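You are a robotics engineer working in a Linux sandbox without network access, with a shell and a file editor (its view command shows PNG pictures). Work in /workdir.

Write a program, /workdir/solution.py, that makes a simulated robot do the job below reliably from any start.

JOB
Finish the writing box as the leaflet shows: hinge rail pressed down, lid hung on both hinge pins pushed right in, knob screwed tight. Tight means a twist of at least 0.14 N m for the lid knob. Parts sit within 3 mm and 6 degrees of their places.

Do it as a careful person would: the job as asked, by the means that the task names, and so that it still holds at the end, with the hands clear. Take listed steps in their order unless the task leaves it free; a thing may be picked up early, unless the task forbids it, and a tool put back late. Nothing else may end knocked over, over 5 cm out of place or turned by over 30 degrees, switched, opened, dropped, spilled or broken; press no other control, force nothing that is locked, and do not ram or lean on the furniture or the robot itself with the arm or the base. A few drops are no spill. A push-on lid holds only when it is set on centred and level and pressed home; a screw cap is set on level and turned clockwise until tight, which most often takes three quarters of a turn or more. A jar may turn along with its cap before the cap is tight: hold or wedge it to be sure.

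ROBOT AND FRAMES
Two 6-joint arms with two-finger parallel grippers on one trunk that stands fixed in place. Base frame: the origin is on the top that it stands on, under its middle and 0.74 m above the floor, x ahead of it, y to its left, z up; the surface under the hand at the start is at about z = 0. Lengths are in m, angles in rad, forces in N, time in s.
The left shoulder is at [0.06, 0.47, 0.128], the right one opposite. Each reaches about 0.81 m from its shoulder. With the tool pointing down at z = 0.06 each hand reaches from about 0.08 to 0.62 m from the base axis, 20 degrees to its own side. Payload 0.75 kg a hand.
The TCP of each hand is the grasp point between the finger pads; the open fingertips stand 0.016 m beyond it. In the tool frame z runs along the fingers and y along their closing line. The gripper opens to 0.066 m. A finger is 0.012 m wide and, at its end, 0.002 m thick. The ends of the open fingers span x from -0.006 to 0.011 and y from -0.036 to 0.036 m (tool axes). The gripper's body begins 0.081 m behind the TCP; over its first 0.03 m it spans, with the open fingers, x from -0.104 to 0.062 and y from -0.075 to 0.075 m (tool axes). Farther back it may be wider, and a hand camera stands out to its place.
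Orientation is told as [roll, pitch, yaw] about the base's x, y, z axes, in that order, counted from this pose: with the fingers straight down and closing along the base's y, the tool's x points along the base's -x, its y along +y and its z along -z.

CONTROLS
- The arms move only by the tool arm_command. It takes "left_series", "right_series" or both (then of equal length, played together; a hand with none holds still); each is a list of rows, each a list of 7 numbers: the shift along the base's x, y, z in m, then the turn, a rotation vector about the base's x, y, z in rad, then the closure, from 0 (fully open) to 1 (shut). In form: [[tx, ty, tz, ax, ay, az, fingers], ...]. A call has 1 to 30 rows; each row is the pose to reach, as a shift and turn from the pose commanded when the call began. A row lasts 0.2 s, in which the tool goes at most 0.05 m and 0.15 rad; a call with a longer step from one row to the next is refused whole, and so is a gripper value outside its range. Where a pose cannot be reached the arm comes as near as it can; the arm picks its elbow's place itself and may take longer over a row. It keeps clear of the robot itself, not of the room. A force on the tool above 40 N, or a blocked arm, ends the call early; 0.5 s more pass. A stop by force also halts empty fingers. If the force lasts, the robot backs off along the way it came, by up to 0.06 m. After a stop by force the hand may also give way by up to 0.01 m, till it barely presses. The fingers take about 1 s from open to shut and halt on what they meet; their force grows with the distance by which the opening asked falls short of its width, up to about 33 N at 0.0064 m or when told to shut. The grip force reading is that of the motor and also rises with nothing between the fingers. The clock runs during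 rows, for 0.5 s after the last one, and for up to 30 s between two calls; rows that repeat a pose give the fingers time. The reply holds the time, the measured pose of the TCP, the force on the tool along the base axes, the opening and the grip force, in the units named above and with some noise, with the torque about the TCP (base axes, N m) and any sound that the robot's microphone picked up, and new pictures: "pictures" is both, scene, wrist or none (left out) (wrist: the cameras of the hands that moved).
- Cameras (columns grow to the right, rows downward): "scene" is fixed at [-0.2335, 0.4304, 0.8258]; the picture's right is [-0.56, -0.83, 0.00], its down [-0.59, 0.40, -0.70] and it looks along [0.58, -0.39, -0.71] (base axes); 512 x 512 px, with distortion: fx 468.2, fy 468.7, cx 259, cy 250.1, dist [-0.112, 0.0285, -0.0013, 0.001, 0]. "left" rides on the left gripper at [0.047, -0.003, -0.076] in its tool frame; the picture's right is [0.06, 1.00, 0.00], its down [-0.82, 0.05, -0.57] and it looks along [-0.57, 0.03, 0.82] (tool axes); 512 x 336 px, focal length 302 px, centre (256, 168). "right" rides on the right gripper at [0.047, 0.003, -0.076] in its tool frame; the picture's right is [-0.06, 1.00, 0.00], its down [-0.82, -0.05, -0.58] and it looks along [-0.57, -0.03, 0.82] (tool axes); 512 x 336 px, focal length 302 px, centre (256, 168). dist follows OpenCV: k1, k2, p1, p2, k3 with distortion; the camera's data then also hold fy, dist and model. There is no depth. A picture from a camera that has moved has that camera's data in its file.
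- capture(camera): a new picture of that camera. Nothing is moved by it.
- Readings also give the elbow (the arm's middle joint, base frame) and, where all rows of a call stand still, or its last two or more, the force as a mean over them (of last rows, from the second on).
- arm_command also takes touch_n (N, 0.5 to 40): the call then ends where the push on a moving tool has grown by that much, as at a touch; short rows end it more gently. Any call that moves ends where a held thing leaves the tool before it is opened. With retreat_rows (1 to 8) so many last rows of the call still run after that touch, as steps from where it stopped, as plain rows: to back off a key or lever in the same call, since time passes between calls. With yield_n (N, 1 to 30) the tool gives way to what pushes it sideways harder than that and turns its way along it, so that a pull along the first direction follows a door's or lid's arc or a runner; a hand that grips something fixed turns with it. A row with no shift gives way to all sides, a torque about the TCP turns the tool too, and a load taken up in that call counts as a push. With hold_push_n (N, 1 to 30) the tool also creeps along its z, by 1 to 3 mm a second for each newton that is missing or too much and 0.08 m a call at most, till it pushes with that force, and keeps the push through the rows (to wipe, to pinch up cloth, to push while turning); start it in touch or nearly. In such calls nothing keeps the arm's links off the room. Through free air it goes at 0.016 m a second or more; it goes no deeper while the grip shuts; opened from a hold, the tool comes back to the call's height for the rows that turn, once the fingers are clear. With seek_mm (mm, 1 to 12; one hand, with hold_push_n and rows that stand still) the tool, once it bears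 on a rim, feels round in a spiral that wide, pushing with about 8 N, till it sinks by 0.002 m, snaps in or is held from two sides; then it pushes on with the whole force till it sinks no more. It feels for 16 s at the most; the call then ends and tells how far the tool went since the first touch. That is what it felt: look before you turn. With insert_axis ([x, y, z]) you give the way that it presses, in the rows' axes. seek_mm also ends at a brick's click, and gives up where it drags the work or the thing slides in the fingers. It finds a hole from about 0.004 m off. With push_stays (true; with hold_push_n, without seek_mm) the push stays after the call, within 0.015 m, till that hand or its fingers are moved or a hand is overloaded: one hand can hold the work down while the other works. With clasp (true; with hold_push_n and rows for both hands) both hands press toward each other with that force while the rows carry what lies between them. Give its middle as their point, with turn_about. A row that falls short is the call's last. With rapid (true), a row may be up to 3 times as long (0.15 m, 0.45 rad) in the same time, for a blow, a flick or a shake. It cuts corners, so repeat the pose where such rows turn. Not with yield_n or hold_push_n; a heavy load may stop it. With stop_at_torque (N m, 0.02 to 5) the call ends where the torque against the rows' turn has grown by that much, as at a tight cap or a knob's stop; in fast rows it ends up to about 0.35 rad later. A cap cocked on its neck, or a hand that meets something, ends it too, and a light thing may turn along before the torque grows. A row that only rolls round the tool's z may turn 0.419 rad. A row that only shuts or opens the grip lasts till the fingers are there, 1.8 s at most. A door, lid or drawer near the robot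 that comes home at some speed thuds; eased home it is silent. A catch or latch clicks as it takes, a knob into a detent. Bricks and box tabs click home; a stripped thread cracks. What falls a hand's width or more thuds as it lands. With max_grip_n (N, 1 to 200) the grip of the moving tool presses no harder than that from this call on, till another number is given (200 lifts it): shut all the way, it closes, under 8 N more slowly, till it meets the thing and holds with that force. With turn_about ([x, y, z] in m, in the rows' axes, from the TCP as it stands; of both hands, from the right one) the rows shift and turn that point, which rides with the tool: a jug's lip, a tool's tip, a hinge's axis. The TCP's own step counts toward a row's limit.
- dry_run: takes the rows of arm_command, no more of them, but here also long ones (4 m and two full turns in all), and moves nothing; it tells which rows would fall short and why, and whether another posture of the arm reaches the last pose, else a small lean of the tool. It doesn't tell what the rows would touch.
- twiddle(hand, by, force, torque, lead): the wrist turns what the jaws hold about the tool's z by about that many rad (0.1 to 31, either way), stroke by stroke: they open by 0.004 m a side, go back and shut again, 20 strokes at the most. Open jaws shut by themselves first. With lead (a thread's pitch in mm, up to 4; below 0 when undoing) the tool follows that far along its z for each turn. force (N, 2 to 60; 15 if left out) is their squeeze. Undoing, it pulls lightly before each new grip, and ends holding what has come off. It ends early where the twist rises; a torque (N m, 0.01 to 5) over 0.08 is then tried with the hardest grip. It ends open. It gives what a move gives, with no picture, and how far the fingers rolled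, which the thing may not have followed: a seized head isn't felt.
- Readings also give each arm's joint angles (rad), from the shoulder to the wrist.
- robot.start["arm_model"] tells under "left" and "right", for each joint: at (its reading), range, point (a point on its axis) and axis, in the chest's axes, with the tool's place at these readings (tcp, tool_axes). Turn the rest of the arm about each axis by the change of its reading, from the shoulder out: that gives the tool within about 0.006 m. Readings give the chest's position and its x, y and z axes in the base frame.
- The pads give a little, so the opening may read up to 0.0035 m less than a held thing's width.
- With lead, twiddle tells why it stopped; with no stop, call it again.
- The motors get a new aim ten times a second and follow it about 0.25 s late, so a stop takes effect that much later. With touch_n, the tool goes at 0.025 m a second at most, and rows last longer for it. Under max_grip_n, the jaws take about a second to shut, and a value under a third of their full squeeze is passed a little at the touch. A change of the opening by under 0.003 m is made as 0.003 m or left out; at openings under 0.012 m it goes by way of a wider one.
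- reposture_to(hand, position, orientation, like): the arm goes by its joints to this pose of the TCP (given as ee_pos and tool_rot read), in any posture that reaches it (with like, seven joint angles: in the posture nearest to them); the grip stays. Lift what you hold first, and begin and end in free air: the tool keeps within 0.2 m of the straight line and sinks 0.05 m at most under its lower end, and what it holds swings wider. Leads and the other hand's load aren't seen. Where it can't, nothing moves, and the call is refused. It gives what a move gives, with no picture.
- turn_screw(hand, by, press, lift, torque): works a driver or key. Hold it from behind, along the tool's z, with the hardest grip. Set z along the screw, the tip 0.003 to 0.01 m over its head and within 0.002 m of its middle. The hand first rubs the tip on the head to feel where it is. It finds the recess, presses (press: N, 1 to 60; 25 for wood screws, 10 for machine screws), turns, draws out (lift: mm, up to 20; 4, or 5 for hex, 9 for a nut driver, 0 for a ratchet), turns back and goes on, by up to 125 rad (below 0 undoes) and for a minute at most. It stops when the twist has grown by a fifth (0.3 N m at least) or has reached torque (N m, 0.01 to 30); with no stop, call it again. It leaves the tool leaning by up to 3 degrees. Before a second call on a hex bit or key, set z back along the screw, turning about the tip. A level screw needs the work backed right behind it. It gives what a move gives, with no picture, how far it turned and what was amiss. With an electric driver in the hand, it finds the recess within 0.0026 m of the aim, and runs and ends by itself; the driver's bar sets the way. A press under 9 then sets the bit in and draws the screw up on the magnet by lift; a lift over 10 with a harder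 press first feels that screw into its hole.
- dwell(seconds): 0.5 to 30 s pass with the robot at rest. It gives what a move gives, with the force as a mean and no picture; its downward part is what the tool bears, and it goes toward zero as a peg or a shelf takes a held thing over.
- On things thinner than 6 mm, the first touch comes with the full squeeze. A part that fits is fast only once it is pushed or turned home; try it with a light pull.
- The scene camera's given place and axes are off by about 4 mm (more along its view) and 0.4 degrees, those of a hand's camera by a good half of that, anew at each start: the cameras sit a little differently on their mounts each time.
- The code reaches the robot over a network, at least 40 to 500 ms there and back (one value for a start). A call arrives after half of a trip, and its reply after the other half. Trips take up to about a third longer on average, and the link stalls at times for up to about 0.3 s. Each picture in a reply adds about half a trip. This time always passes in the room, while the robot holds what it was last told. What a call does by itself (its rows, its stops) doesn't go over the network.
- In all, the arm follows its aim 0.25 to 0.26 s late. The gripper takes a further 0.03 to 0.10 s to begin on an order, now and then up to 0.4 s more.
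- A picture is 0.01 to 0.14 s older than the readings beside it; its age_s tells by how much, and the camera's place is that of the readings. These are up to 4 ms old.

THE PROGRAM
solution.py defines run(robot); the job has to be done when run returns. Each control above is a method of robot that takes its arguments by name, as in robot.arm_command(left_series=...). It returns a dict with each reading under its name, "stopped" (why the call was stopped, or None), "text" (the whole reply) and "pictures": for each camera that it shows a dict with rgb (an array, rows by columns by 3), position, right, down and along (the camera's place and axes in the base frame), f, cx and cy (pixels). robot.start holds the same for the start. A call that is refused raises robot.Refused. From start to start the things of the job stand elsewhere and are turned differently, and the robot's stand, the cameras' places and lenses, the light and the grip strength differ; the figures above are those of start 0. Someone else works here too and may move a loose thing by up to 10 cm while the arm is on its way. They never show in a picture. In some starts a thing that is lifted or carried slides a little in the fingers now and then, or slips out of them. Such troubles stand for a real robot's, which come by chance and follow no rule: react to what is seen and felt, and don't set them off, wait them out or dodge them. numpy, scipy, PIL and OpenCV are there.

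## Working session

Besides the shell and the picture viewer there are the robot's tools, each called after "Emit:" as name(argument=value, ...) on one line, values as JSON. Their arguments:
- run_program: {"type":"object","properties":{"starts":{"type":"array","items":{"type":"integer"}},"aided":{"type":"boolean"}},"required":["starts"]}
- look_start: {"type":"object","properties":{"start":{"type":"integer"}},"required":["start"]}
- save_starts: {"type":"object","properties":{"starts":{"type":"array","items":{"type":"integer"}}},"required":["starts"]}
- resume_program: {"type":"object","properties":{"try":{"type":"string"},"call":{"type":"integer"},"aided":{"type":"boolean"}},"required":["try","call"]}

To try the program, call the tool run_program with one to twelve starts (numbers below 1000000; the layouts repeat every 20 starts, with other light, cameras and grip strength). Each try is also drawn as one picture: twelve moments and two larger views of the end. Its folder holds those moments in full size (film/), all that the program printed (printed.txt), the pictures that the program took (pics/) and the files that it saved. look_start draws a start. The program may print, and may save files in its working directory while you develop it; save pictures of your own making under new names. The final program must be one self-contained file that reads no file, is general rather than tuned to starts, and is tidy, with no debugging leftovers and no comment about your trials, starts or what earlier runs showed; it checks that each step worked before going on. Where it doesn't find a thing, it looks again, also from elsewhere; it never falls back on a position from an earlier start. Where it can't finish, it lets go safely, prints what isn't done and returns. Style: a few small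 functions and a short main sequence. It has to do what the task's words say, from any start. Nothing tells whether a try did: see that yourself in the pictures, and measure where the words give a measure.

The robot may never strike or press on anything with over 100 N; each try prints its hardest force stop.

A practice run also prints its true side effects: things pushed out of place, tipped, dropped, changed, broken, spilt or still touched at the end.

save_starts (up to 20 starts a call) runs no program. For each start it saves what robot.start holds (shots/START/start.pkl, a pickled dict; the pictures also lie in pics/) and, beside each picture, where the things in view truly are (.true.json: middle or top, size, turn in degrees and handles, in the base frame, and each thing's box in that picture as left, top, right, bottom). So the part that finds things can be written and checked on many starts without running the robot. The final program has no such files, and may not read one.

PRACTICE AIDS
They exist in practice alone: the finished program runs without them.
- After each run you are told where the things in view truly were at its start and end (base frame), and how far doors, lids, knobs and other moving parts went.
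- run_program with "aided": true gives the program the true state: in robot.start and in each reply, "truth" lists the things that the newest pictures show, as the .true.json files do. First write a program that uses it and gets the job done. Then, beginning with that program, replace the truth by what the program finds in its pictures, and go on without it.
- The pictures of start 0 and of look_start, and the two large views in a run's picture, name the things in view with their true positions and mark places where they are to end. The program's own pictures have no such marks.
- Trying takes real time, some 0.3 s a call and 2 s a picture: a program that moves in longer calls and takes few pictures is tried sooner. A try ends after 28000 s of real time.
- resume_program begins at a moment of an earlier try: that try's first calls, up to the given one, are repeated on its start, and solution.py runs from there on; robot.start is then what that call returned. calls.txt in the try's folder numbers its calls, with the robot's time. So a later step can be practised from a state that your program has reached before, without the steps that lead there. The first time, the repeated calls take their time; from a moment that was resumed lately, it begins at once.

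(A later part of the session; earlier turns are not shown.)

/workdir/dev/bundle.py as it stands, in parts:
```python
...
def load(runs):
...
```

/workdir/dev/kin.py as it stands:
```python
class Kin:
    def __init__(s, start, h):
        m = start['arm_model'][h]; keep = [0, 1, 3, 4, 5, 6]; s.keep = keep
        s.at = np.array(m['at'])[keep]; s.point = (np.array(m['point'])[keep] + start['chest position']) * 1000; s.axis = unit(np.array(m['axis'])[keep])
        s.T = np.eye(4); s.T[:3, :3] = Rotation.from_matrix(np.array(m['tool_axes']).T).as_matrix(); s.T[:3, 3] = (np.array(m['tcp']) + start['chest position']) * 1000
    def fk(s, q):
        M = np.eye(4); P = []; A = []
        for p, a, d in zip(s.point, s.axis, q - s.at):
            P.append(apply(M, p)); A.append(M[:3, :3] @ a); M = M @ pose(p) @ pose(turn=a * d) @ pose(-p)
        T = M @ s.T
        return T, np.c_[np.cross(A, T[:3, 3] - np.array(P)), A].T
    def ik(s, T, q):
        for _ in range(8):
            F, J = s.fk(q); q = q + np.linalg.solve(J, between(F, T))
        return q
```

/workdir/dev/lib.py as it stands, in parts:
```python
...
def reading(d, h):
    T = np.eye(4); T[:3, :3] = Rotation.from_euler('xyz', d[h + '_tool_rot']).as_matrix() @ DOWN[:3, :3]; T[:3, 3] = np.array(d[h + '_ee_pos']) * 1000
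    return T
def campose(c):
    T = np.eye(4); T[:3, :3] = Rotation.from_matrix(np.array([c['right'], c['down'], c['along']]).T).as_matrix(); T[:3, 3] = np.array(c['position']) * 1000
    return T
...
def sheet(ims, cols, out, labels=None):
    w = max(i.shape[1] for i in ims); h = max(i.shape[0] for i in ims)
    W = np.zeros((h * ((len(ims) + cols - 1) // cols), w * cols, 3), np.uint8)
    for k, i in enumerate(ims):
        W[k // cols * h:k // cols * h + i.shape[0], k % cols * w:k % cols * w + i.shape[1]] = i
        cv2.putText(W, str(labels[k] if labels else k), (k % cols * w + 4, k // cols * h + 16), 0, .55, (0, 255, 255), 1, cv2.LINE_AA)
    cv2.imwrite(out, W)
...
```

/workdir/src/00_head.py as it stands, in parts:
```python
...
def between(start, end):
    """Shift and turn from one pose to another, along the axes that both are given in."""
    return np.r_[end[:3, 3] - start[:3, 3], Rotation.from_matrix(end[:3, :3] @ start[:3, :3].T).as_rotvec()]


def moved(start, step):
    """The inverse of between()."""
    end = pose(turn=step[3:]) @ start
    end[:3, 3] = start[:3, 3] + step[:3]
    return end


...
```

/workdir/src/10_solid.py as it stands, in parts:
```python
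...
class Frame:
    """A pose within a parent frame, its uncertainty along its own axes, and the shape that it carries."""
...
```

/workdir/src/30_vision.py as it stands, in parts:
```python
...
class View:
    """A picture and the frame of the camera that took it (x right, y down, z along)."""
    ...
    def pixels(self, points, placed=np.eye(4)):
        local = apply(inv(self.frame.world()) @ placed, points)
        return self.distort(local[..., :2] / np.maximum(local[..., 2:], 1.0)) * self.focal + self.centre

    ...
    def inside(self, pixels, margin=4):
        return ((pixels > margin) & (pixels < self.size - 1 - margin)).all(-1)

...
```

View /workdir/pics/o.png

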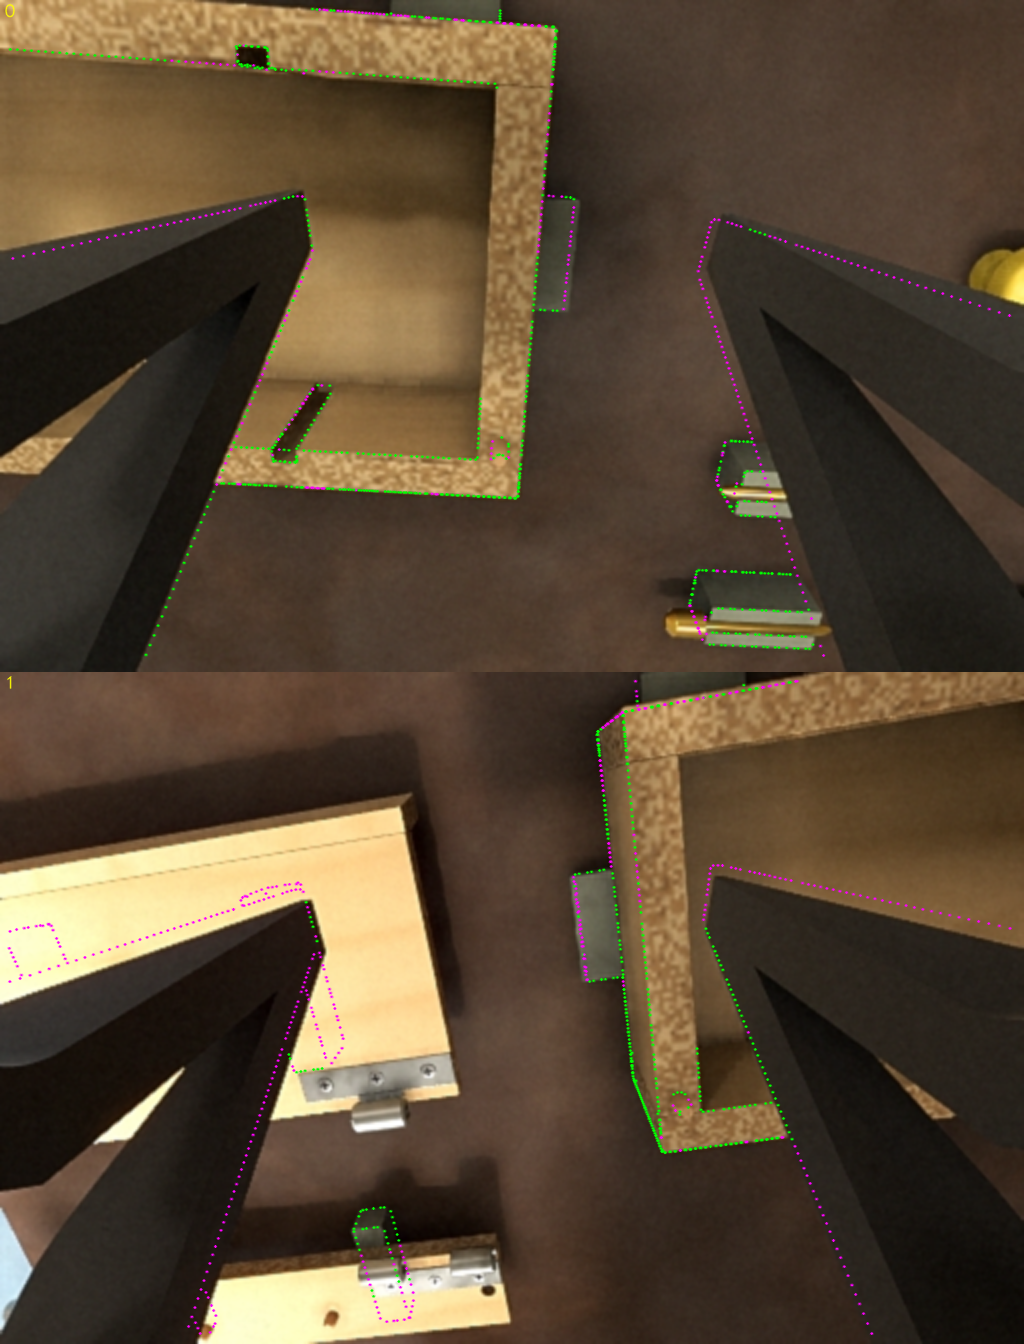

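```bash
cd /workdir; cat > dev/t3.py <<'EOF'
exec(open('/workdir/dev/lib.py').read()); exec(open('/workdir/dev/kin.py').read())
np.set_printoptions(precision=3)
start, log = pickle.load(open('/workdir/runs/006_start1/log.pkl','rb'))
r=log[3]; print([ (k,r[k]) for k in r if k.startswith('left')]); print(r['text'])
x = pickle.load(open('/workdir/runs/005_start5/log.pkl','rb'))
start, log = x
for h in ('left','right'):
    K=Kin(start,h)
    for r in log[::3]:
        q=np.array(r[h+'_joint angles'])[K.keep]; F,J=K.fk(q); e=between(F,reading(r,h)); e[3:]*=1000
        print(h,q,e)
EOF
python3 dev/t3.py; cat runs/005_start5/solution.py | tail -30
```

```text
[('left_ee_pos', [0.2632, 0.1008, 0.1248]), ('left_tool_rot', [0.014, 0.249, -0.005]), ('left_ft_force', [-3.3, 3.4, 0.4]), ('left_mean force', [-3.03, 4.07, -0.96]), ('left_wrist_torque', [-0.08, -0.07, 0.05]), ('left_opening', 0.066), ('left_grasp_force', 0.0), ('left_joint angles', [0.974, 0.349, 0.0, 1.461, 0.199, 1.487, 0.935]), ('left_elbow', [0.149, 0.339, 0.3899]), ("left joints allow a turn about the tool's z of", [3.84, -2.094])]
clock: 15.7
left_ee_pos: [0.2632, 0.1008, 0.1248]
left_tool_rot: [0.014, 0.249, -0.005]
left_ft_force: [-3.3, 3.4, 0.4]
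left_mean force: [-3.03, 4.07, -0.96]
left_wrist_torque: [-0.08, -0.07, 0.05]
left_opening: 0.066
left_grasp_force: 0.0
left_joint angles: [0.974, 0.349, 0.0, 1.461, 0.199, 1.487, 0.935]
left_elbow: [0.149, 0.339, 0.3899]
right_ee_pos: [0.2622, -0.1121, 0.131]
right_tool_rot: [-0.009, 0.234, -0.01]
right_ft_force: [-2.0, -4.4, -0.3]
right_mean force: [-2.84, -3.7, -0.95]
right_wrist_torque: [0.1, -0.12, -0.01]
right_opening: 0.066
right_grasp_force: 0.0
right_joint angles: [0.965, 0.3, 0.0, 1.511, 0.19, 1.471, 0.942]
right_elbow: [0.143, -0.35, 0.397]
left joints allow a turn about the tool's z of: [3.84, -2.094]
right joints allow a turn about the tool's z of: [2.094, -3.84]
chest position: [0.0002, 0.0, 0.128]
chest axes: [[1.0, 0.0, 0.0], [0.0, 1.0, 0.0], [0.0, 0.0, 1.0]]
    o = T['box partition'] - [-0.065, 0.29, 0.039]
    def L(h, t, dist, az, el): b.look(h, o + t, dist, d(az), d(el))
    k = T['lid knob'] - o; l = T['box lid'] - o
    b.go('left', [0.3, 0.3, 0.25], rpy(0,0,0))
    L('left', [-0.02, 0.22, 0.02], 0.3, 0, 85)
    L('left', [-0.06, 0.29, 0.03], 0.17, 0, 70)
    L('left', [-0.065, 0.29, 0.03], 0.16, -90, 45)
    L('left', k, 0.15, -60, 35)
    L('left', k, 0.14, -30, 65)
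    L('left', [0.08, 0.3, 0.03], 0.15, -80, 40)
    L('left', [0.06, 0.2, 0.03], 0.15, -80, 45)
    L('left', [0.06, 0.2, 0.03], 0.14, -20, 60)
    L('left', [0.05, 0.2, 0.03], 0.15, 0, 35)
    L('left', [-0.04, 0.07, 0.05], 0.2, -90, 40)
    L('left', [-0.04, 0.06, 0.06], 0.19, -60, 70)
    L('left', [-0.03, 0.06, 0.05], 0.2, -10, 45)
    b.go('left', [0.3, 0.35, 0.25], rpy(0,0,0))
    b.go('right', [0.3, -0.35, 0.25], rpy(0,0,0))
    L('right', [0.02, -0.25, 0.03], 0.3, 0, 85)
    L('right', [0.08, -0.30, 0.04], 0.14, 0, 75)
    L('right', [0.07, -0.21, 0.04], 0.15, 20, 45)
    L('right', [0.07, -0.31, 0.04], 0.14, 90, 35)
    L('right', [0.02, -0.30, 0.04], 0.18, 70, 60)
    L('right', l + [0.01, -0.05, 0.0], 0.16, 20, 70)
    L('right', l + [0, -0.06, 0.0], 0.18, 90, 35)
    L('right', l, 0.2, 50, 45)
    L('right', [-0.04, -0.06, 0.05], 0.2, 90, 40)
    L('right', [-0.04, -0.05, 0.06], 0.19, 60, 65)
    L('right', [-0.03, -0.06, 0.05], 0.2, 10, 45)
    pickle.dump(b.log, open('log.pkl', 'wb'))Traceback (most recent call last):
  File "/workdir/dev/t3.py", line 6, in <module>
    start, log = x
    ^^^^^^^^^^
ValueError: too many values to unpack (expected 2)
```

```bash
cd /workdir; cat > dev/t3.py <<'EOF'
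exec(open('/workdir/dev/lib.py').read()); exec(open('/workdir/dev/kin.py').read())
np.set_printoptions(precision=2)
for s in (5,1):
  log = pickle.load(open(f'/workdir/runs/005_start{s}/log.pkl','rb')); start=pickle.load(open(f'/workdir/shots/{s}/start.pkl','rb'))
  for h in ('left','right'):
    K=Kin(start,h)
    for r in (log[:14:2] if h=='left' else log[14::2]):
        q=np.array(r[h+'_joint angles'])[K.keep]; F,J=K.fk(q); e=between(F,reading(r,h)); e[3:]*=1000
        print(h,q,e)
EOF
python3 dev/t3.py
```

```text
left [ 0.62 -0.2   1.72 -0.01  1.63  0.61] [ 0.23  0.02 -0.11  1.01 -0.81 -0.06]
left [ 0.78 -0.27  2.31  0.2   1.3   0.71] [-0.25 -0.09  0.04  0.71  0.55  0.39]
left [ 0.99 -0.37  2.55  0.06  0.73 -0.38] [ 0.09  0.33  0.06  0.68 -1.19  0.69]
left [ 0.22 -0.1   2.28  0.33  0.89 -1.35] [ 0.01  0.4  -0.18  1.87  0.68 -0.83]
left [0.79 0.16 1.92 0.03 1.16 0.43] [-0.17 -0.42  0.15 -1.67 -1.23  0.19]
left [ 0.96 -0.1   2.08  0.2   0.97 -0.7 ] [-0.36  0.11  0.04  0.69 -0.17 -0.15]
left [ 1.41  0.16  1.74 -0.19  1.2   1.29] [-0.33 -0.01 -0.49  0.78  0.35 -1.33]
right [ 0.46 -0.29  1.81 -0.01  1.62  0.46] [-0.31 -0.07 -0.08  0.46 -0.62 -0.87]
right [0.49 0.19 1.83 0.17 1.43 0.44] [-0.03 -0.28  0.28 -1.36 -1.31 -0.58]
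right [ 0.19 -0.06  2.25  0.45  0.95 -1.65] [ 0.2  -0.04  0.11  0.69  0.93  0.22]
right [ 0.78 -0.18  2.21  0.08  1.34  0.4 ] [-0.28 -0.09 -0.04 -1.23  1.2   0.25]
right [ 1.02 -0.58  2.51 -0.03  1.05  0.15] [ 0.35 -0.02  0.    1.36 -0.24 -0.64]
right [1.2  0.34 1.38 0.02 1.59 0.14] [ 0.09 -0.49 -0.07 -0.14  1.4  -1.6 ]
left [ 0.61 -0.22  1.73  0.    1.63  0.62] [-0.34  0.22  0.1  -0.75  0.2   1.11]
left [ 0.66 -0.15  2.2   0.17  1.32  0.59] [-0.24 -0.    0.34 -0.43 -0.24  2.43]
left [ 0.56 -0.38  2.61  0.21  0.62 -0.69] [-0.36 -0.32  0.06 -2.01  0.67  0.69]
left [ 0.21  0.08  2.07  0.35  0.95 -1.38] [-0.13 -0.26  0.46 -0.96 -0.87  0.14]
left [0.69 0.26 1.76 0.02 1.21 0.33] [ 0.15  0.01  0.26 -0.37 -1.51  0.5 ]
left [ 0.85 -0.    1.97  0.23  1.01 -0.83] [-0.31  0.02 -0.19  1.32 -0.19 -0.11]
left [ 1.28  0.2   1.69 -0.17  1.2   1.16] [ 0.06  0.14  0.16 -1.1   0.18  2.06]
right [ 0.47 -0.29  1.81 -0.01  1.63  0.46] [-0.53 -0.12 -0.22 -1.07  0.92 -0.71]
right [0.43 0.33 1.64 0.16 1.49 0.39] [ 0.04 -0.24 -0.02 -0.91 -1.18  0.27]
right [ 0.17  0.09  2.06  0.44  0.99 -1.65] [-0.23 -0.28  0.28 -0.12 -0.08  1.24]
right [ 0.67 -0.06  2.07  0.05  1.37  0.29] [-0.39 -0.28 -0.19 -1.04  0.56  1.33]
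right [ 0.79 -0.46  2.44  0.02  1.   -0.1 ] [-0.03 -0.3  -0.   -0.8   1.53  0.25]
right [1.1  0.41 1.27 0.01 1.64 0.04] [ 0.36 -0.2   0.5   1.5  -0.61 -0.9 ]
```

```bash
cd /workdir; cat > dev/t4.py <<'EOF'
exec(open('/workdir/dev/lib.py').read()); exec(open('/workdir/dev/kin.py').read())
np.set_printoptions(precision=2)
start, log = pickle.load(open('/workdir/runs/006_start1/log.pkl','rb'))
for h in ('left','right'):
    K=Kin(start,h); C=reading(log[0],h); D=[];Tq=[];Q=[]
    for r in log:
        if r['tag']!='dwell':
            row=np.array(r['rows'][-1][:6]); row[:3]*=1000; C=moved(C,row)
        q=K.ik(reading(r,h),np.array(r[h+'_joint angles'])[K.keep]); qc=K.ik(C,q); F,J=K.fk(q)
        w=np.r_[r.get(h+'_mean force',r[h+'_ft_force']),np.array(r[h+'_wrist_torque'])*1000]
        D.append(q-qc); Tq.append(J.T@w/1000); Q.append(q)
    D=np.array(D);Tq=np.array(Tq)
    for j in range(6):
        A=np.c_[D[:,j],np.ones(len(D))]; c=np.linalg.lstsq(A,Tq[:,j],rcond=None)[0]
        print(h,j,'k Nm/rad',c,'res',np.std(Tq[:,j]-A@c),'range mrad',np.percentile(D[:,j],[3,97])*1000, 'torque', np.percentile(Tq[:,j],[3,97]))
    if h=='left':
        for r,d,q in list(zip(log,D,Q))[48:76]: print(r['tag'],r['clock'],d*1000,(q-Q[0])*1000)
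        for r,d,q in list(zip(log,D,Q))[142:160]: print(r['tag'],r['clock'],d*1000,(q-Q[0])*1000)
EOF
python3 dev/t4.py
```

```text
left 0 k Nm/rad [15.96 -0.02] res 0.17698823141849956 range mrad [-5.53  4.27] torque [-0.35  0.28]
left 1 k Nm/rad [1.65 0.15] res 0.32733718632079195 range mrad [-2.85 25.66] torque [-0.39  0.92]
left 2 k Nm/rad [163.56   0.34] res 0.5982913311943213 range mrad [-11.81   6.67] torque [-1.66  1.53]
left 3 k Nm/rad [ 4.29 -0.03] res 0.08251741681027286 range mrad [-2.51  8.58] torque [-0.15  0.14]
left 4 k Nm/rad [-82.98  -0.04] res 0.6289920421760977 range mrad [-6.07  8.84] torque [-1.19  0.91]
left 5 k Nm/rad [ 1.91 -0.  ] res 0.022362306280897224 range mrad [-3.9   7.81] torque [-0.04  0.05]
ax1 86.1 [ 1.58 24.13 -5.1   3.7   0.87  3.92] [ 1.58 24.13 -5.1   3.7   0.87  3.92]
ax2 87.9 [ 1.59 25.22 -1.94  2.6  -1.69  3.19] [ 1.59 23.6  -6.31  2.49  4.19  4.38]
ax2 89.5 [ 1.68 25.97  0.76  4.38 -0.73  0.4 ] [ 1.68 22.76 -8.03  4.18 11.03  2.79]
ax2 91.0 [ 1.28 25.66  4.01  4.13 -3.12  1.4 ] [ 1.28 20.9  -9.25  3.84 14.54  4.98]
ax2 92.5 [ 1.31 25.98  0.75  3.73  0.13  0.15] [  1.31  19.71 -17.03   3.35  23.72   4.92]
ax2 93.9 [ 1.11 26.69  2.61  4.31 -1.33  1.32] [  1.11  18.93 -19.75   3.86  28.18   7.29]
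ax2 95.5 [ 1.23 25.17  3.15  4.08 -3.62 -0.2 ] [  1.23  15.99 -23.83   3.57  31.84   6.97]
ax2 97.4 [ 1.21 23.31 -2.72  3.76  2.57  1.37] [  1.21  15.56 -25.08   3.31  32.09   7.34]
ax2 98.9 [ 0.93 20.98 -7.44  4.33  5.11  2.5 ] [  0.93  14.7  -25.22   3.96  28.7    7.28]
ax2 100.3 [ 0.62 18.39 -7.61  2.74  3.12  2.94] [  0.62  13.62 -20.87   2.45  20.79   6.52]
ax2 101.9 [  0.22  16.11 -10.67   3.31   4.02   3.6 ] [  0.22  12.89 -19.46   3.11  15.79   5.98]
ax2 103.4 [ 1.07 14.29 -8.74  2.63  3.16  4.45] [  1.07  12.67 -13.11   2.53   9.03   5.64]
ax2 104.9 [ 1.07 12.63 -8.25  2.61  4.3   4.67] [ 1.07 12.63 -8.25  2.61  4.3   4.67]
ax2 106.7 [  0.99  10.33 -11.26   2.31   6.32   3.77] [ 0.99 11.99 -6.95  2.42  0.46  2.58]
ax2 108.2 [ 0.54  8.95 -8.46  2.58  4.62  4.95] [ 0.54 12.32  0.12  2.81 -7.09  2.57]
ax2 109.8 [-0.14  6.6  -5.88  3.65  2.92  4.11] [ -0.14  11.7    6.92   4.01 -14.63   0.55]
ax2 111.2 [ 0.27  5.14 -8.48  3.03  4.22  4.43] [  0.27  12.02   8.48   3.51 -19.15  -0.32]
ax2 112.7 [-0.16  3.22 -6.89  2.95  4.64  4.07] [ -0.16  11.91  14.18   3.57 -24.54  -1.87]
ax2 114.2 [-0.3   2.06 -8.42  3.24  5.09  4.43] [ -0.3   12.6   16.72   4.   -29.88  -2.69]
ax2 116.1 [-0.36  3.37 -2.82  3.4  -1.67  2.98] [ -0.36  12.06  18.26   4.02 -30.84  -2.95]
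ax2 117.6 [-0.35  5.62  0.83  4.02  0.34  1.7 ] [ -0.35  12.5   17.8    4.51 -23.03  -3.05]
ax2 119.1 [ 0.03  6.58  4.57  3.   -2.72  1.26] [  0.03  11.68  17.36   3.35 -20.26  -2.31]
ax2 120.6 [ 0.37  8.16  3.67  2.95 -1.68 -0.48] [  0.37  11.53  12.25   3.18 -13.39  -2.86]
ax2 122.1 [ 0.89 11.    4.17  2.52 -0.83  0.35] [ 0.89 12.66  8.49  2.63 -6.69 -0.84]
ax2 123.7 [-0.34 11.84  3.34  4.31 -1.64 -1.01] [-0.34 11.84  3.34  4.31 -1.64 -1.01]
ax3 125.5 [-2.5   7.92  8.24  8.48 -8.51 -5.62] [-0.58 12.22  1.72  4.24 -0.38 -0.99]
ax3 127.0 [-3.7   3.7   2.71  7.22 -0.69  2.08] [  0.11  12.32 -10.33  -1.21  15.59  11.26]
ax3 128.5 [-4.19 -0.87  4.5   6.87 -4.49  2.29] [  1.52  12.1  -15.09  -5.71  19.97  15.97]
ax5 233.6 [-3.02  5.7  -6.22  4.44  2.91 -1.32] [ -1.96   7.78  -9.41   2.09   6.86 -15.37]
ax5 235.1 [-1.81  6.12 -6.52  3.01  1.31 -3.91] [ -1.28   7.16  -8.12   1.84   3.29 -10.93]
ax5 236.6 [-1.46  7.01 -5.13  2.71 -0.38  0.84] [-1.46  7.01 -5.13  2.71 -0.38  0.84]
dwell 240.8 [-1.46  6.07 -2.64  2.74 -1.89  0.53] [-1.46  6.07 -2.64  2.74 -1.89  0.53]
dwell 251.8 [-1.15  5.13 -0.51  2.81 -3.12  0.58] [-1.15  5.13 -0.51  2.81 -3.12  0.58]
rand 253.3 [-4.34  9.72 -0.71  8.04  3.89  1.11] [-0.72  6.01 -5.55 -0.4   5.68 14.7 ]
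rand 254.8 [ 2.28 23.91 -8.    4.04  3.35  7.82] [-10.31   3.22  20.72  -1.8  -35.56  -2.8 ]
rand 256.3 [ -5.78  24.92 -10.41   3.24   7.65   0.01] [  1.11 -16.98  66.1   -0.63 -77.72  -6.53]
rand 258.2 [-5.39 20.99 -6.19  4.57  4.55  3.25] [  4.48 -20.34  69.13 -24.97 -67.93  16.43]
rand 259.7 [ 2.64 22.84 -7.19  1.36  4.73  5.09] [  3.72 -23.96  85.52 -25.16 -98.81   7.75]
rand 261.2 [-4.3  20.69 -6.02  2.49  0.63 -2.08] [  6.43 -23.86  86.01 -24.99 -96.08  19.08]
rand 263.1 [-4.87 20.9   3.91  6.93  2.2  -4.67] [ 27.14 -26.12  85.64 -53.29 -79.64  80.53]
rand 264.6 [ 0.83 16.89  2.72  0.14  0.49  1.3 ] [  3.85 -26.41  78.92 -31.1  -69.54  90.6 ]
rand 266.1 [ 1.09 22.01 -8.45  1.84  6.57  5.01] [-23.37 -37.49  87.15 -16.66 -83.29  72.72]
rand 268.0 [-5.23 20.17 -5.65  8.59  2.35 -0.44] [ -8.64 -55.1  104.06 -36.81 -90.3   82.3 ]
rand 269.5 [-3.5  18.96  5.01 -1.41 -4.38  5.39] [ -2.24 -55.17  89.91 -36.3  -77.65  87.82]
rand 271.0 [ -1.22  25.66 -12.48   2.44  10.87   2.61] [-31.86 -76.82 106.3   -6.38 -98.73  53.44]
rand 272.9 [ 2.26 19.93 -0.49 -0.79  2.83  0.05] [ -35.29  -95.24  111.24   -3.93 -118.     59.34]
right 0 k Nm/rad [14.15 -0.04] res 0.16170534406526313 range mrad [-3.19  6.48] torque [-0.32  0.29]
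right 1 k Nm/rad [-2.39  0.14] res 0.31011477035979695 range mrad [ 0.01 27.5 ] torque [-0.64  0.57]
right 2 k Nm/rad [152.52   1.61] res 0.5874376765394922 range mrad [-19.71  -0.93] torque [-1.64  1.55]
right 3 k Nm/rad [ 1.19 -0.02] res 0.07223837870587752 range mrad [-4.22  7.79] torque [-0.14  0.13]
right 4 k Nm/rad [-94.89   0.2 ] res 0.5893844348906901 range mrad [-3.77  8.33] torque [-1.15  0.93]
right 5 k Nm/rad [ 1.26 -0.01] res 0.020320604311961882 range mrad [-1.42  9.92] torque [-0.04  0.04]
```

```bash
cd /workdir; cat > dev/t4.py <<'EOF'
exec(open('/workdir/dev/lib.py').read()); exec(open('/workdir/dev/kin.py').read())
np.set_printoptions(precision=1)
start, log = pickle.load(open('/workdir/runs/006_start1/log.pkl','rb'))
h='left'
K=Kin(start,h); C=reading(log[0],h); q0=None
for i,r in enumerate(log[:73]):
    if r['tag']!='dwell':
        row=np.array(r['rows'][-1][:6]); row[:3]*=1000; C=moved(C,row)
    qr=np.array(r[h+'_joint angles'])[K.keep]
    q=K.ik(reading(r,h),qr); qc=K.ik(C,q)
    if q0 is None: q0=qr
    e=between(reading(log[0],h),reading(r,h)); e[3:]*=1000
    print(r['tag'],'cmd',(qc-q0)*1000,'raw',np.round((qr-q0)*1000).astype(int),'ik',(q-q0)*1000,'pose',e)
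EOF
python3 dev/t4.py | sed -n '1,26p;50,73p'
```

```text
 cmd [-0.1 -0.5 -0.6  0.2 -1.2 -0.7] raw [0 0 0 0 0 0] ik [-0.1 -0.5 -0.6  0.2 -1.2 -0.7] pose [0. 0. 0. 0. 0. 0.]
ax0 cmd [-3.8  3.2 -6.2 -0.4  1.5 -3.8] raw [ 0  2 -4  0  2  0] ik [-0.5  2.7 -5.5  0.6  3.4 -0.8] pose [ 0.3 -0.3  0.1  2.   2.  -0.5]
ax0 cmd [ -7.5   6.9 -12.   -1.    4.2  -7. ] raw [-4  6 -7  0  2 -4] ik [-3.8  5.5 -7.1 -0.5  2.  -2.2] pose [ 2.1 -0.1 -0.7  1.9  1.   1.5]
ax0 cmd [-11.1  10.6 -17.7  -1.6   6.9 -10.1] raw [ -9   9 -14   0   5  -6] ik [ -7.7   7.9 -12.   -1.1   5.   -5.5] pose [ 4.   0.2 -0.4  1.9  1.   1.5]
ax0 cmd [-14.8  14.4 -23.6  -2.2   9.6 -13.2] raw [-13  13 -21   0  10  -9] ik [-12.1  12.1 -19.8   0.9   9.   -9.2] pose [ 6.  -0.2  0.1  0.   3.   2. ]
ax0 cmd [-18.4  18.2 -29.5  -2.8  12.3 -16.3] raw [-16  18 -25   0  10 -12] ik [-14.9  17.3 -24.8   0.5   9.4 -11.9] pose [ 7.8 -0.6 -0.8  0.   3.   2. ]
ax0 cmd [-22.1  22.1 -35.4  -3.4  15.1 -19.3] raw [-20  21 -32   0  14 -16] ik [-18.3  20.5 -31.5  -0.1  13.5 -14.5] pose [ 9.7 -0.6 -0.3  0.   3.   2. ]
ax0 cmd [-18.4  18.2 -29.5  -2.8  12.3 -16.3] raw [-20  21 -33   0  14 -16] ik [-18.6  21.1 -32.8  -0.1  14.1 -14.6] pose [ 9.9 -0.7 -0.2  0.   3.   2. ]
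ax0 cmd [-14.8  14.4 -23.6  -2.2   9.6 -13.2] raw [-20  21 -33   0  14 -14] ik [-18.6  20.5 -31.4   0.2  13.1 -12.9] pose [ 9.8 -0.6 -0.3  0.   3.   4. ]
ax0 cmd [-11.1  10.6 -17.7  -1.6   6.9 -10.1] raw [-16  21 -30   0  12 -12] ik [-15.3  20.3 -28.   -0.6  11.1 -11.2] pose [ 8.4 -0.8 -1.2  2.   3.   2.5]
ax0 cmd [ -7.5   6.9 -12.   -1.    4.2  -7. ] raw [-13  21 -23   0  10  -7] ik [-11.3  21.2 -22.1   0.7   9.7  -6.9] pose [ 6.  -0.7 -3.1  6.8  7.   3.3]
ax0 cmd [-3.8  3.2 -6.2 -0.4  1.5 -3.8] raw [ -9  21 -18   0   9  -6] ik [ -8.8  21.  -18.    0.6   9.6  -4.4] pose [ 4.5 -0.3 -4.1 10.7  9.   3.3]
ax0 cmd [-0.1 -0.5 -0.6  0.2 -1.2 -0.7] raw [ -4  20 -12   0   5   0] ik [-3.8 18.7 -9.3  1.   3.1 -0.8] pose [ 2.  -0.5 -5.6 11.7  9.   3. ]
ax0 cmd [ 3.7 -4.2  5.1  0.8 -3.8  2.5] raw [ 0 20 -5  0  2  1] ik [-0.1 18.5 -4.5  0.1  1.8  2. ] pose [ 0.2 -0.3 -6.8 15.5  9.9  2. ]
ax0 cmd [ 7.4 -7.8 10.6  1.4 -6.4  5.7] raw [ 3 18  2  0 -2  3] ik [ 4.1 16.1  2.9 -0.2 -2.4  5. ] pose [-1.9 -0.1 -7.9 17.5  9.9  1.5]
ax0 cmd [ 11.2 -11.4  16.1   2.   -9.    8.9] raw [ 7 14  7  2 -4  7] ik [ 8.2 13.4  7.4  0.5 -5.   8.5] pose [-3.9 -0.4 -8.  17.5  9.9  1.5]
ax0 cmd [ 15.  -15.   21.6   2.7 -11.6  12.1] raw [10  9 14  2 -7 10] ik [10.5  7.9 15.6  1.  -8.1 10.3] pose [-5.7  0.4 -7.9 17.5  9.9  1.5]
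ax0 cmd [ 18.8 -18.5  27.    3.3 -14.2  15.4] raw [ 14   6  19   2 -11  14] ik [14.5  4.7 19.9  1.7 -9.9 13.8] pose [-7.7  0.2 -7.7 17.5  9.9  1.5]
ax0 cmd [ 22.6 -22.1  32.3   3.9 -16.7  18.6] raw [ 19   2  24   3 -12  17] ik [ 19.2   1.8  23.8   2.5 -11.6  18. ] pose [-9.9 -0.2 -7.5 17.5  9.9  1.5]
ax0 cmd [ 18.8 -18.5  27.    3.3 -14.2  15.4] raw [ 19   2  24   3 -12  17] ik [ 18.9   0.3  25.3   3.6 -13.3  17.6] pose [-10.   -0.2  -7.3  15.5   9.9   2. ]
ax0 cmd [ 15.  -15.   21.6   2.7 -11.6  12.1] raw [ 17   0  22   3 -12  15] ik [ 17.4   1.   23.2   3.3 -11.6  16.5] pose [-9.3 -0.1 -7.  15.5  9.9  2. ]
ax0 cmd [ 11.2 -11.4  16.1   2.   -9.    8.9] raw [ 15   0  19   3 -11  14] ik [ 14.2   0.6  19.7   3.9 -10.7  12.3] pose [-7.8 -0.2 -5.9 11.7  8.9  1. ]
ax0 cmd [ 7.4 -7.8 10.6  1.4 -6.4  5.7] raw [10  0 10  3 -5  8] ik [11.  -0.1 11.1  3.9 -5.6  8.1] pose [-5.9 -0.7 -3.2  6.8  7.  -0.7]
ax0 cmd [ 3.7 -4.2  5.1  0.8 -3.8  2.5] raw [ 7  0  7  3 -4  7] ik [ 7.3 -0.1  7.3  3.3 -4.5  8.3] pose [-4.  -0.6 -2.2  4.9  5.   2.8]
ax0 cmd [-0.1 -0.5 -0.6  0.2 -1.2 -0.7] raw [3 0 2 3 0 3] ik [4.2 1.3 0.2 2.9 1.2 4.6] pose [-2.4 -0.6 -0.8  3.9  5.   1. ]
ax1 cmd [-2.6 -6.   7.9 -0.1 -3.6 -3.7] raw [1 0 2 3 0 1] ik [ 3.4  0.   1.6  2.4 -1.5  3.8] pose [-1.9 -0.5 -0.7  2.   3.   1.5]
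ax2 cmd [-0.1 -2.1 -4.9  0.1  4.7  0.5] raw [ 1 23 -7  3  3  3] ik [ 1.5 23.1 -6.9  2.7  3.   3.7] pose [-0.6 -1.2 -8.  17.5 13.9  2.5]
ax2 cmd [-0.1 -3.7 -9.3  0.  10.6  1.7] raw [ 1 21 -7  3  9  3] ik [ 1.6 22.2 -8.6  4.4  9.9  2.1] pose [-1.4 -0.7 -6.9 19.4 17.9 -0.1]
ax2 cmd [ -0.1  -5.3 -13.8  -0.1  16.5   2.9] raw [ 1 20 -9  3 14  3] ik [ 1.2 20.4 -9.8  4.  13.4  4.3] pose [-1.4 -0.3 -5.7 20.4 17.9  1.7]
ax2 cmd [ -0.1  -6.8 -18.3  -0.2  22.4   4.1] raw [  1  20 -18   3  22   5] ik [  1.2  19.2 -17.6   3.6  22.5   4.2] pose [-1.2 -0.5 -2.9 20.4 17.9 -0.3]
ax2 cmd [ -0.1  -8.3 -22.9  -0.2  28.3   5.3] raw [  1  18 -19   3  26   5] ik [  1.   18.4 -20.3   4.1  27.    6.6] pose [-1.3 -0.4 -1.7 21.3 18.9  1.4]
ax2 cmd [ -0.1  -9.7 -27.5  -0.3  34.3   6.5] raw [  1  16 -25   3  31   7] ik [  1.2  15.5 -24.4   3.8  30.7   6.3] pose [-1.1 -0.7  0.7 18.5 16.9  0.2]
ax2 cmd [ -0.1  -8.3 -22.9  -0.2  28.3   5.3] raw [  1  14 -25   3  31   7] ik [  1.1  15.  -25.6   3.5  30.9   6.6] pose [-0.9 -0.9  1.2 17.5 15.9  0.4]
ax2 cmd [ -0.1  -6.8 -18.3  -0.2  22.4   4.1] raw [  0  14 -25   3  26   7] ik [  0.9  14.2 -25.8   4.2  27.5   6.6] pose [-0.5 -1.5  1.5 13.6 13.9  1.5]
ax2 cmd [ -0.1  -5.3 -13.8  -0.1  16.5   2.9] raw [  0  14 -23   3  21   7] ik [  0.6  13.1 -21.4   2.7  19.6   5.8] pose [ 0.1 -1.6  0.5 10.7 10.   2.2]
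ax2 cmd [-0.1 -3.7 -9.3  0.  10.6  1.7] raw [  0  13 -21   3  15   5] ik [  0.2  12.4 -20.    3.3  14.6   5.3] pose [ 0.5 -2.1  0.3  6.8  8.   3.3]
ax2 cmd [-0.1 -2.1 -4.9  0.1  4.7  0.5] raw [  0  13 -14   3   9   5] ik [  1.   12.2 -13.7   2.7   7.9   4.9] pose [ 0.1 -1.9 -1.5  6.8  7.   3.3]
ax2 cmd [-0.1 -0.5 -0.6  0.2 -1.2 -0.7] raw [ 0 13 -9  3  3  3] ik [ 1.  12.1 -8.8  2.8  3.1  4. ] pose [-0.1 -1.6 -2.9  6.8  7.   3.3]
ax2 cmd [-0.1  1.2  3.8  0.3 -7.  -1.9] raw [ 0 13 -7  3  0  1] ik [ 0.9 11.5 -7.5  2.6 -0.7  1.9] pose [ 0.2 -1.9 -3.1  3.9  5.   2. ]
ax2 cmd [ -0.1   2.9   8.    0.4 -12.9  -3.1] raw [ 0 13  0  3 -9  1] ik [ 0.5 11.8 -0.4  3.  -8.3  1.9] pose [ 0.1 -1.5 -5.3  3.9  5.   4. ]
ax2 cmd [ -0.1   4.6  12.2   0.6 -18.7  -4.3] raw [  0  13   5   3 -16   0] ik [ -0.2  11.2   6.4   4.2 -15.8  -0.1] pose [ 0.  -1.2 -7.   2.   5.   4.5]
ax2 cmd [ -0.1   6.4  16.4   0.7 -24.5  -5.4] raw [  0  13   7   3 -21  -2] ik [  0.2  11.5   7.9   3.7 -20.3  -1. ] pose [ 0.2 -1.6 -7.7  0.   3.   4. ]
ax2 cmd [ -0.1   8.2  20.5   0.8 -30.4  -6.6] raw [  0  13  12   3 -25  -2] ik [ -0.2  11.4  13.6   3.8 -25.7  -2.6] pose [ 0.1 -1.1 -9.3  0.   3.   4. ]
ax2 cmd [ -0.1  10.   24.6   1.  -36.2  -7.8] raw [  0  13  17   3 -32  -4] ik [ -0.4  12.1  16.2   4.2 -31.1  -3.4] pose [  0.3  -1.4 -10.4  -1.9   2.    4.5]
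ax2 cmd [ -0.1   8.2  20.5   0.8 -30.4  -6.6] raw [  0  13  17   3 -32  -4] ik [ -0.4  11.6  17.7   4.2 -32.   -3.6] pose [  0.2  -1.2 -10.6  -1.9   2.    4.5]
ax2 cmd [ -0.1   6.4  16.4   0.7 -24.5  -5.4] raw [  0  13  17   3 -25  -4] ik [ -0.4  12.   17.2   4.7 -24.2  -3.7] pose [ -0.7  -0.1 -10.4   3.9   7.    3. ]
ax2 cmd [ -0.1   4.6  12.2   0.6 -18.7  -4.3] raw [  0  13  16   3 -21  -4] ik [ -0.   11.2  16.8   3.6 -21.4  -3. ] pose [-0.9  0.3 -9.9  5.8  7.   2.5]
ax2 cmd [ -0.1   2.9   8.    0.4 -12.9  -3.1] raw [  0  13  10   3 -12  -4] ik [  0.3  11.   11.7   3.4 -14.6  -3.6] pose [-1.   0.2 -8.3  6.8  8.   0.3]
ax2 cmd [-0.1  1.2  3.8  0.3 -7.  -1.9] raw [ 0 13  9  3 -9 -2] ik [ 0.8 12.2  7.9  2.8 -7.9 -1.5] pose [-1.3  0.4 -7.6 10.7  9.9  0.2]
ax2 cmd [-0.1 -0.5 -0.6  0.2 -1.2 -0.7] raw [ 0 13  2  3 -2 -2] ik [-0.4 11.3  2.8  4.5 -2.8 -1.7] pose [-0.9  0.1 -5.7  8.8 11.   0.7]
```

```bash
cd /workdir; cat > dev/t5.py <<'EOF'
exec(open('/workdir/dev/lib.py').read())
ims=[]
for s in range(20):
    st=pickle.load(open(f'/workdir/shots/{s}/start.pkl','rb'))
    T={t['name']:t for t in json.load(open(glob.glob(f'/workdir/shots/{s}/pics/*scene.true.json')[0]))['things']}
    p=T.get('box partition') ; 
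    o=np.array(p['centre'])*1000-[-65,290,39] if p else None
    print(s,o,st['left_ee_pos'],st['right_ee_pos'],np.round(st['pictures']['scene']['position'],2))
    v=View(Frame('s',None,campose(st['pictures']['scene'])),st['pictures']['scene'])
    for h in ('left','right'):
        R=reading(st,h); c=v.pixels(np.array([0,0,-90.]),R)
        if v.inside(c,60) and len(ims)<12:
            im=cv2.resize((255*(st['pictures']['scene']['rgb'][...,::-1]/255)**.55).astype(np.uint8),None,fx=2.5,fy=2.5,interpolation=cv2.INTER_CUBIC)
            for a,b,col in [((0,0,0),(0,0,-200),(255,0,0)),((0,0,-81),(62,0,-81),(0,0,255)),((0,0,-81),(-104,0,-81),(0,255,255)),((0,-75,-81),(0,75,-81),(0,255,0))]:
                q=(v.pixels(np.array([a,b],float),R)*2.5).astype(int); cv2.line(im,tuple(q[0]),tuple(q[1]),col,1)
            c=(c*2.5).astype(int); ims.append(im[max(c[1]-170,0):c[1]+170,max(c[0]-170,0):c[0]+170])
sheet(ims,4,'pics/o.png')
EOF
python3 dev/t5.py
```

```text
0 [320. -40.   0.] [0.3142, 0.3863, 0.3359] [0.4082, -0.5732, 0.228] [-0.23  0.43  0.83]
1 [320.  10.   0.] [0.2882, 0.3498, 0.3659] [0.3958, -0.4704, 0.2035] [-0.11  0.34  0.94]
2 [320. -40.   0.] [0.3483, 0.3697, 0.2699] [0.2879, -0.0234, 0.2387] [-0.03  0.55  0.81]
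3 [320. -40.   0.] [0.2889, 0.3588, 0.3587] [0.4031, -0.5908, 0.225] [-0.11  0.38  0.92]
4 [320. -40.   0.] [0.275, 0.3147, 0.3447] [0.3957, -0.4694, 0.2034] [-0.04  0.36  0.92]
5 [270.  10.   0.] [0.3829, 0.4341, 0.2415] [0.3956, -0.4708, 0.2035] [-0.2   0.47  0.9 ]
6 [370. -40.   0.] [0.3314, 0.3667, 0.2869] [0.2877, -0.0218, 0.2388] [ 0.15 -0.72  0.72]
7 [370.  10.   0.] [0.3207, 0.3511, 0.2798] [0.3954, -0.47, 0.2031] [-0.11 -0.99  0.96]
8 [320. -40.   0.] [0.3338, 0.4053, 0.2807] [0.3955, -0.469, 0.2034] [-0.43 -0.84  0.87]
9 [370.  60.   0.] [0.2792, 0.3506, 0.303] [0.3954, -0.4695, 0.2032] [ 0.03 -0.54  0.95]
10 [370.  60.   0.] [0.2972, 0.4365, 0.3641] [0.3955, -0.4705, 0.2035] [-0.06 -0.57  0.85]
11 [370. -40.   0.] [0.3893, 0.3082, 0.2407] [0.3955, -0.47, 0.2032] [-0.09  0.43  0.82]
12 [320. -40.   0.] [0.3475, 0.3863, 0.2412] [0.3953, -0.4694, 0.2034] [-0.13  0.54  0.76]
13 [320. -40.   0.] [0.3424, 0.3449, 0.2873] [0.3954, -0.4693, 0.2034] [-0.52 -0.69  0.91]
14 [370. -40.   0.] [0.2994, 0.2926, 0.3075] [0.3957, -0.4695, 0.2038] [-0.03 -0.56  0.88]
15 [370.  60.   0.] [0.3217, 0.3764, 0.272] [0.3952, -0.4708, 0.2035] [-0.17 -0.76  1.16]
16 [370. -40.   0.] [0.2978, 0.2944, 0.3356] [0.3955, -0.4707, 0.2034] [ 0.02 -0.51  0.93]
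17 [270.  10.   0.] [0.4016, 0.4177, 0.2789] [0.3954, -0.4711, 0.2032] [-0.3  -0.63  0.72]
18 [370.  10.   0.] [0.3437, 0.4532, 0.3071] [0.3956, -0.4693, 0.2035] [-0.04 -0.48  0.92]
19 [370.  10.   0.] [0.2729, 0.4224, 0.2863] [0.3954, -0.4693, 0.2035] [-0.25 -0.84  0.98]
```

View /workdir/pics/o.png

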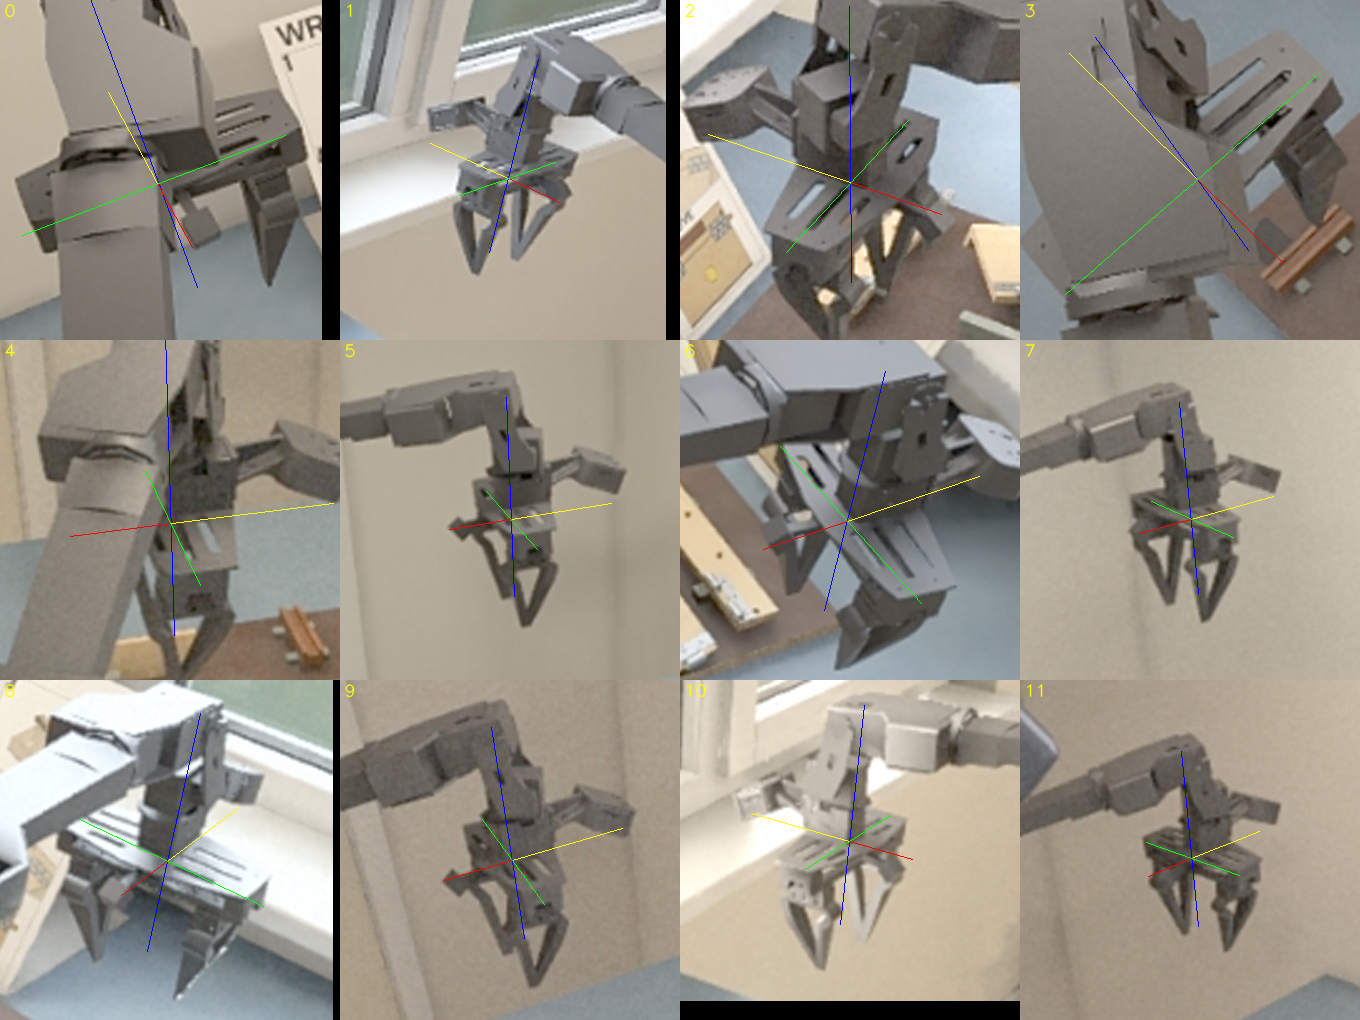

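```bash
cd /workdir; cat > dev/t5.py <<'EOF'
exec(open('/workdir/dev/lib.py').read())
ims=[]
for s in range(20):
    st=pickle.load(open(f'/workdir/shots/{s}/start.pkl','rb'))
    ims.append(cv2.resize(st['pictures']['scene']['rgb'][...,::-1],(280,280),interpolation=cv2.INTER_AREA))
sheet(ims,5,'pics/o.png')
EOF
python3 dev/t5.py
```

```text
(no output)
```

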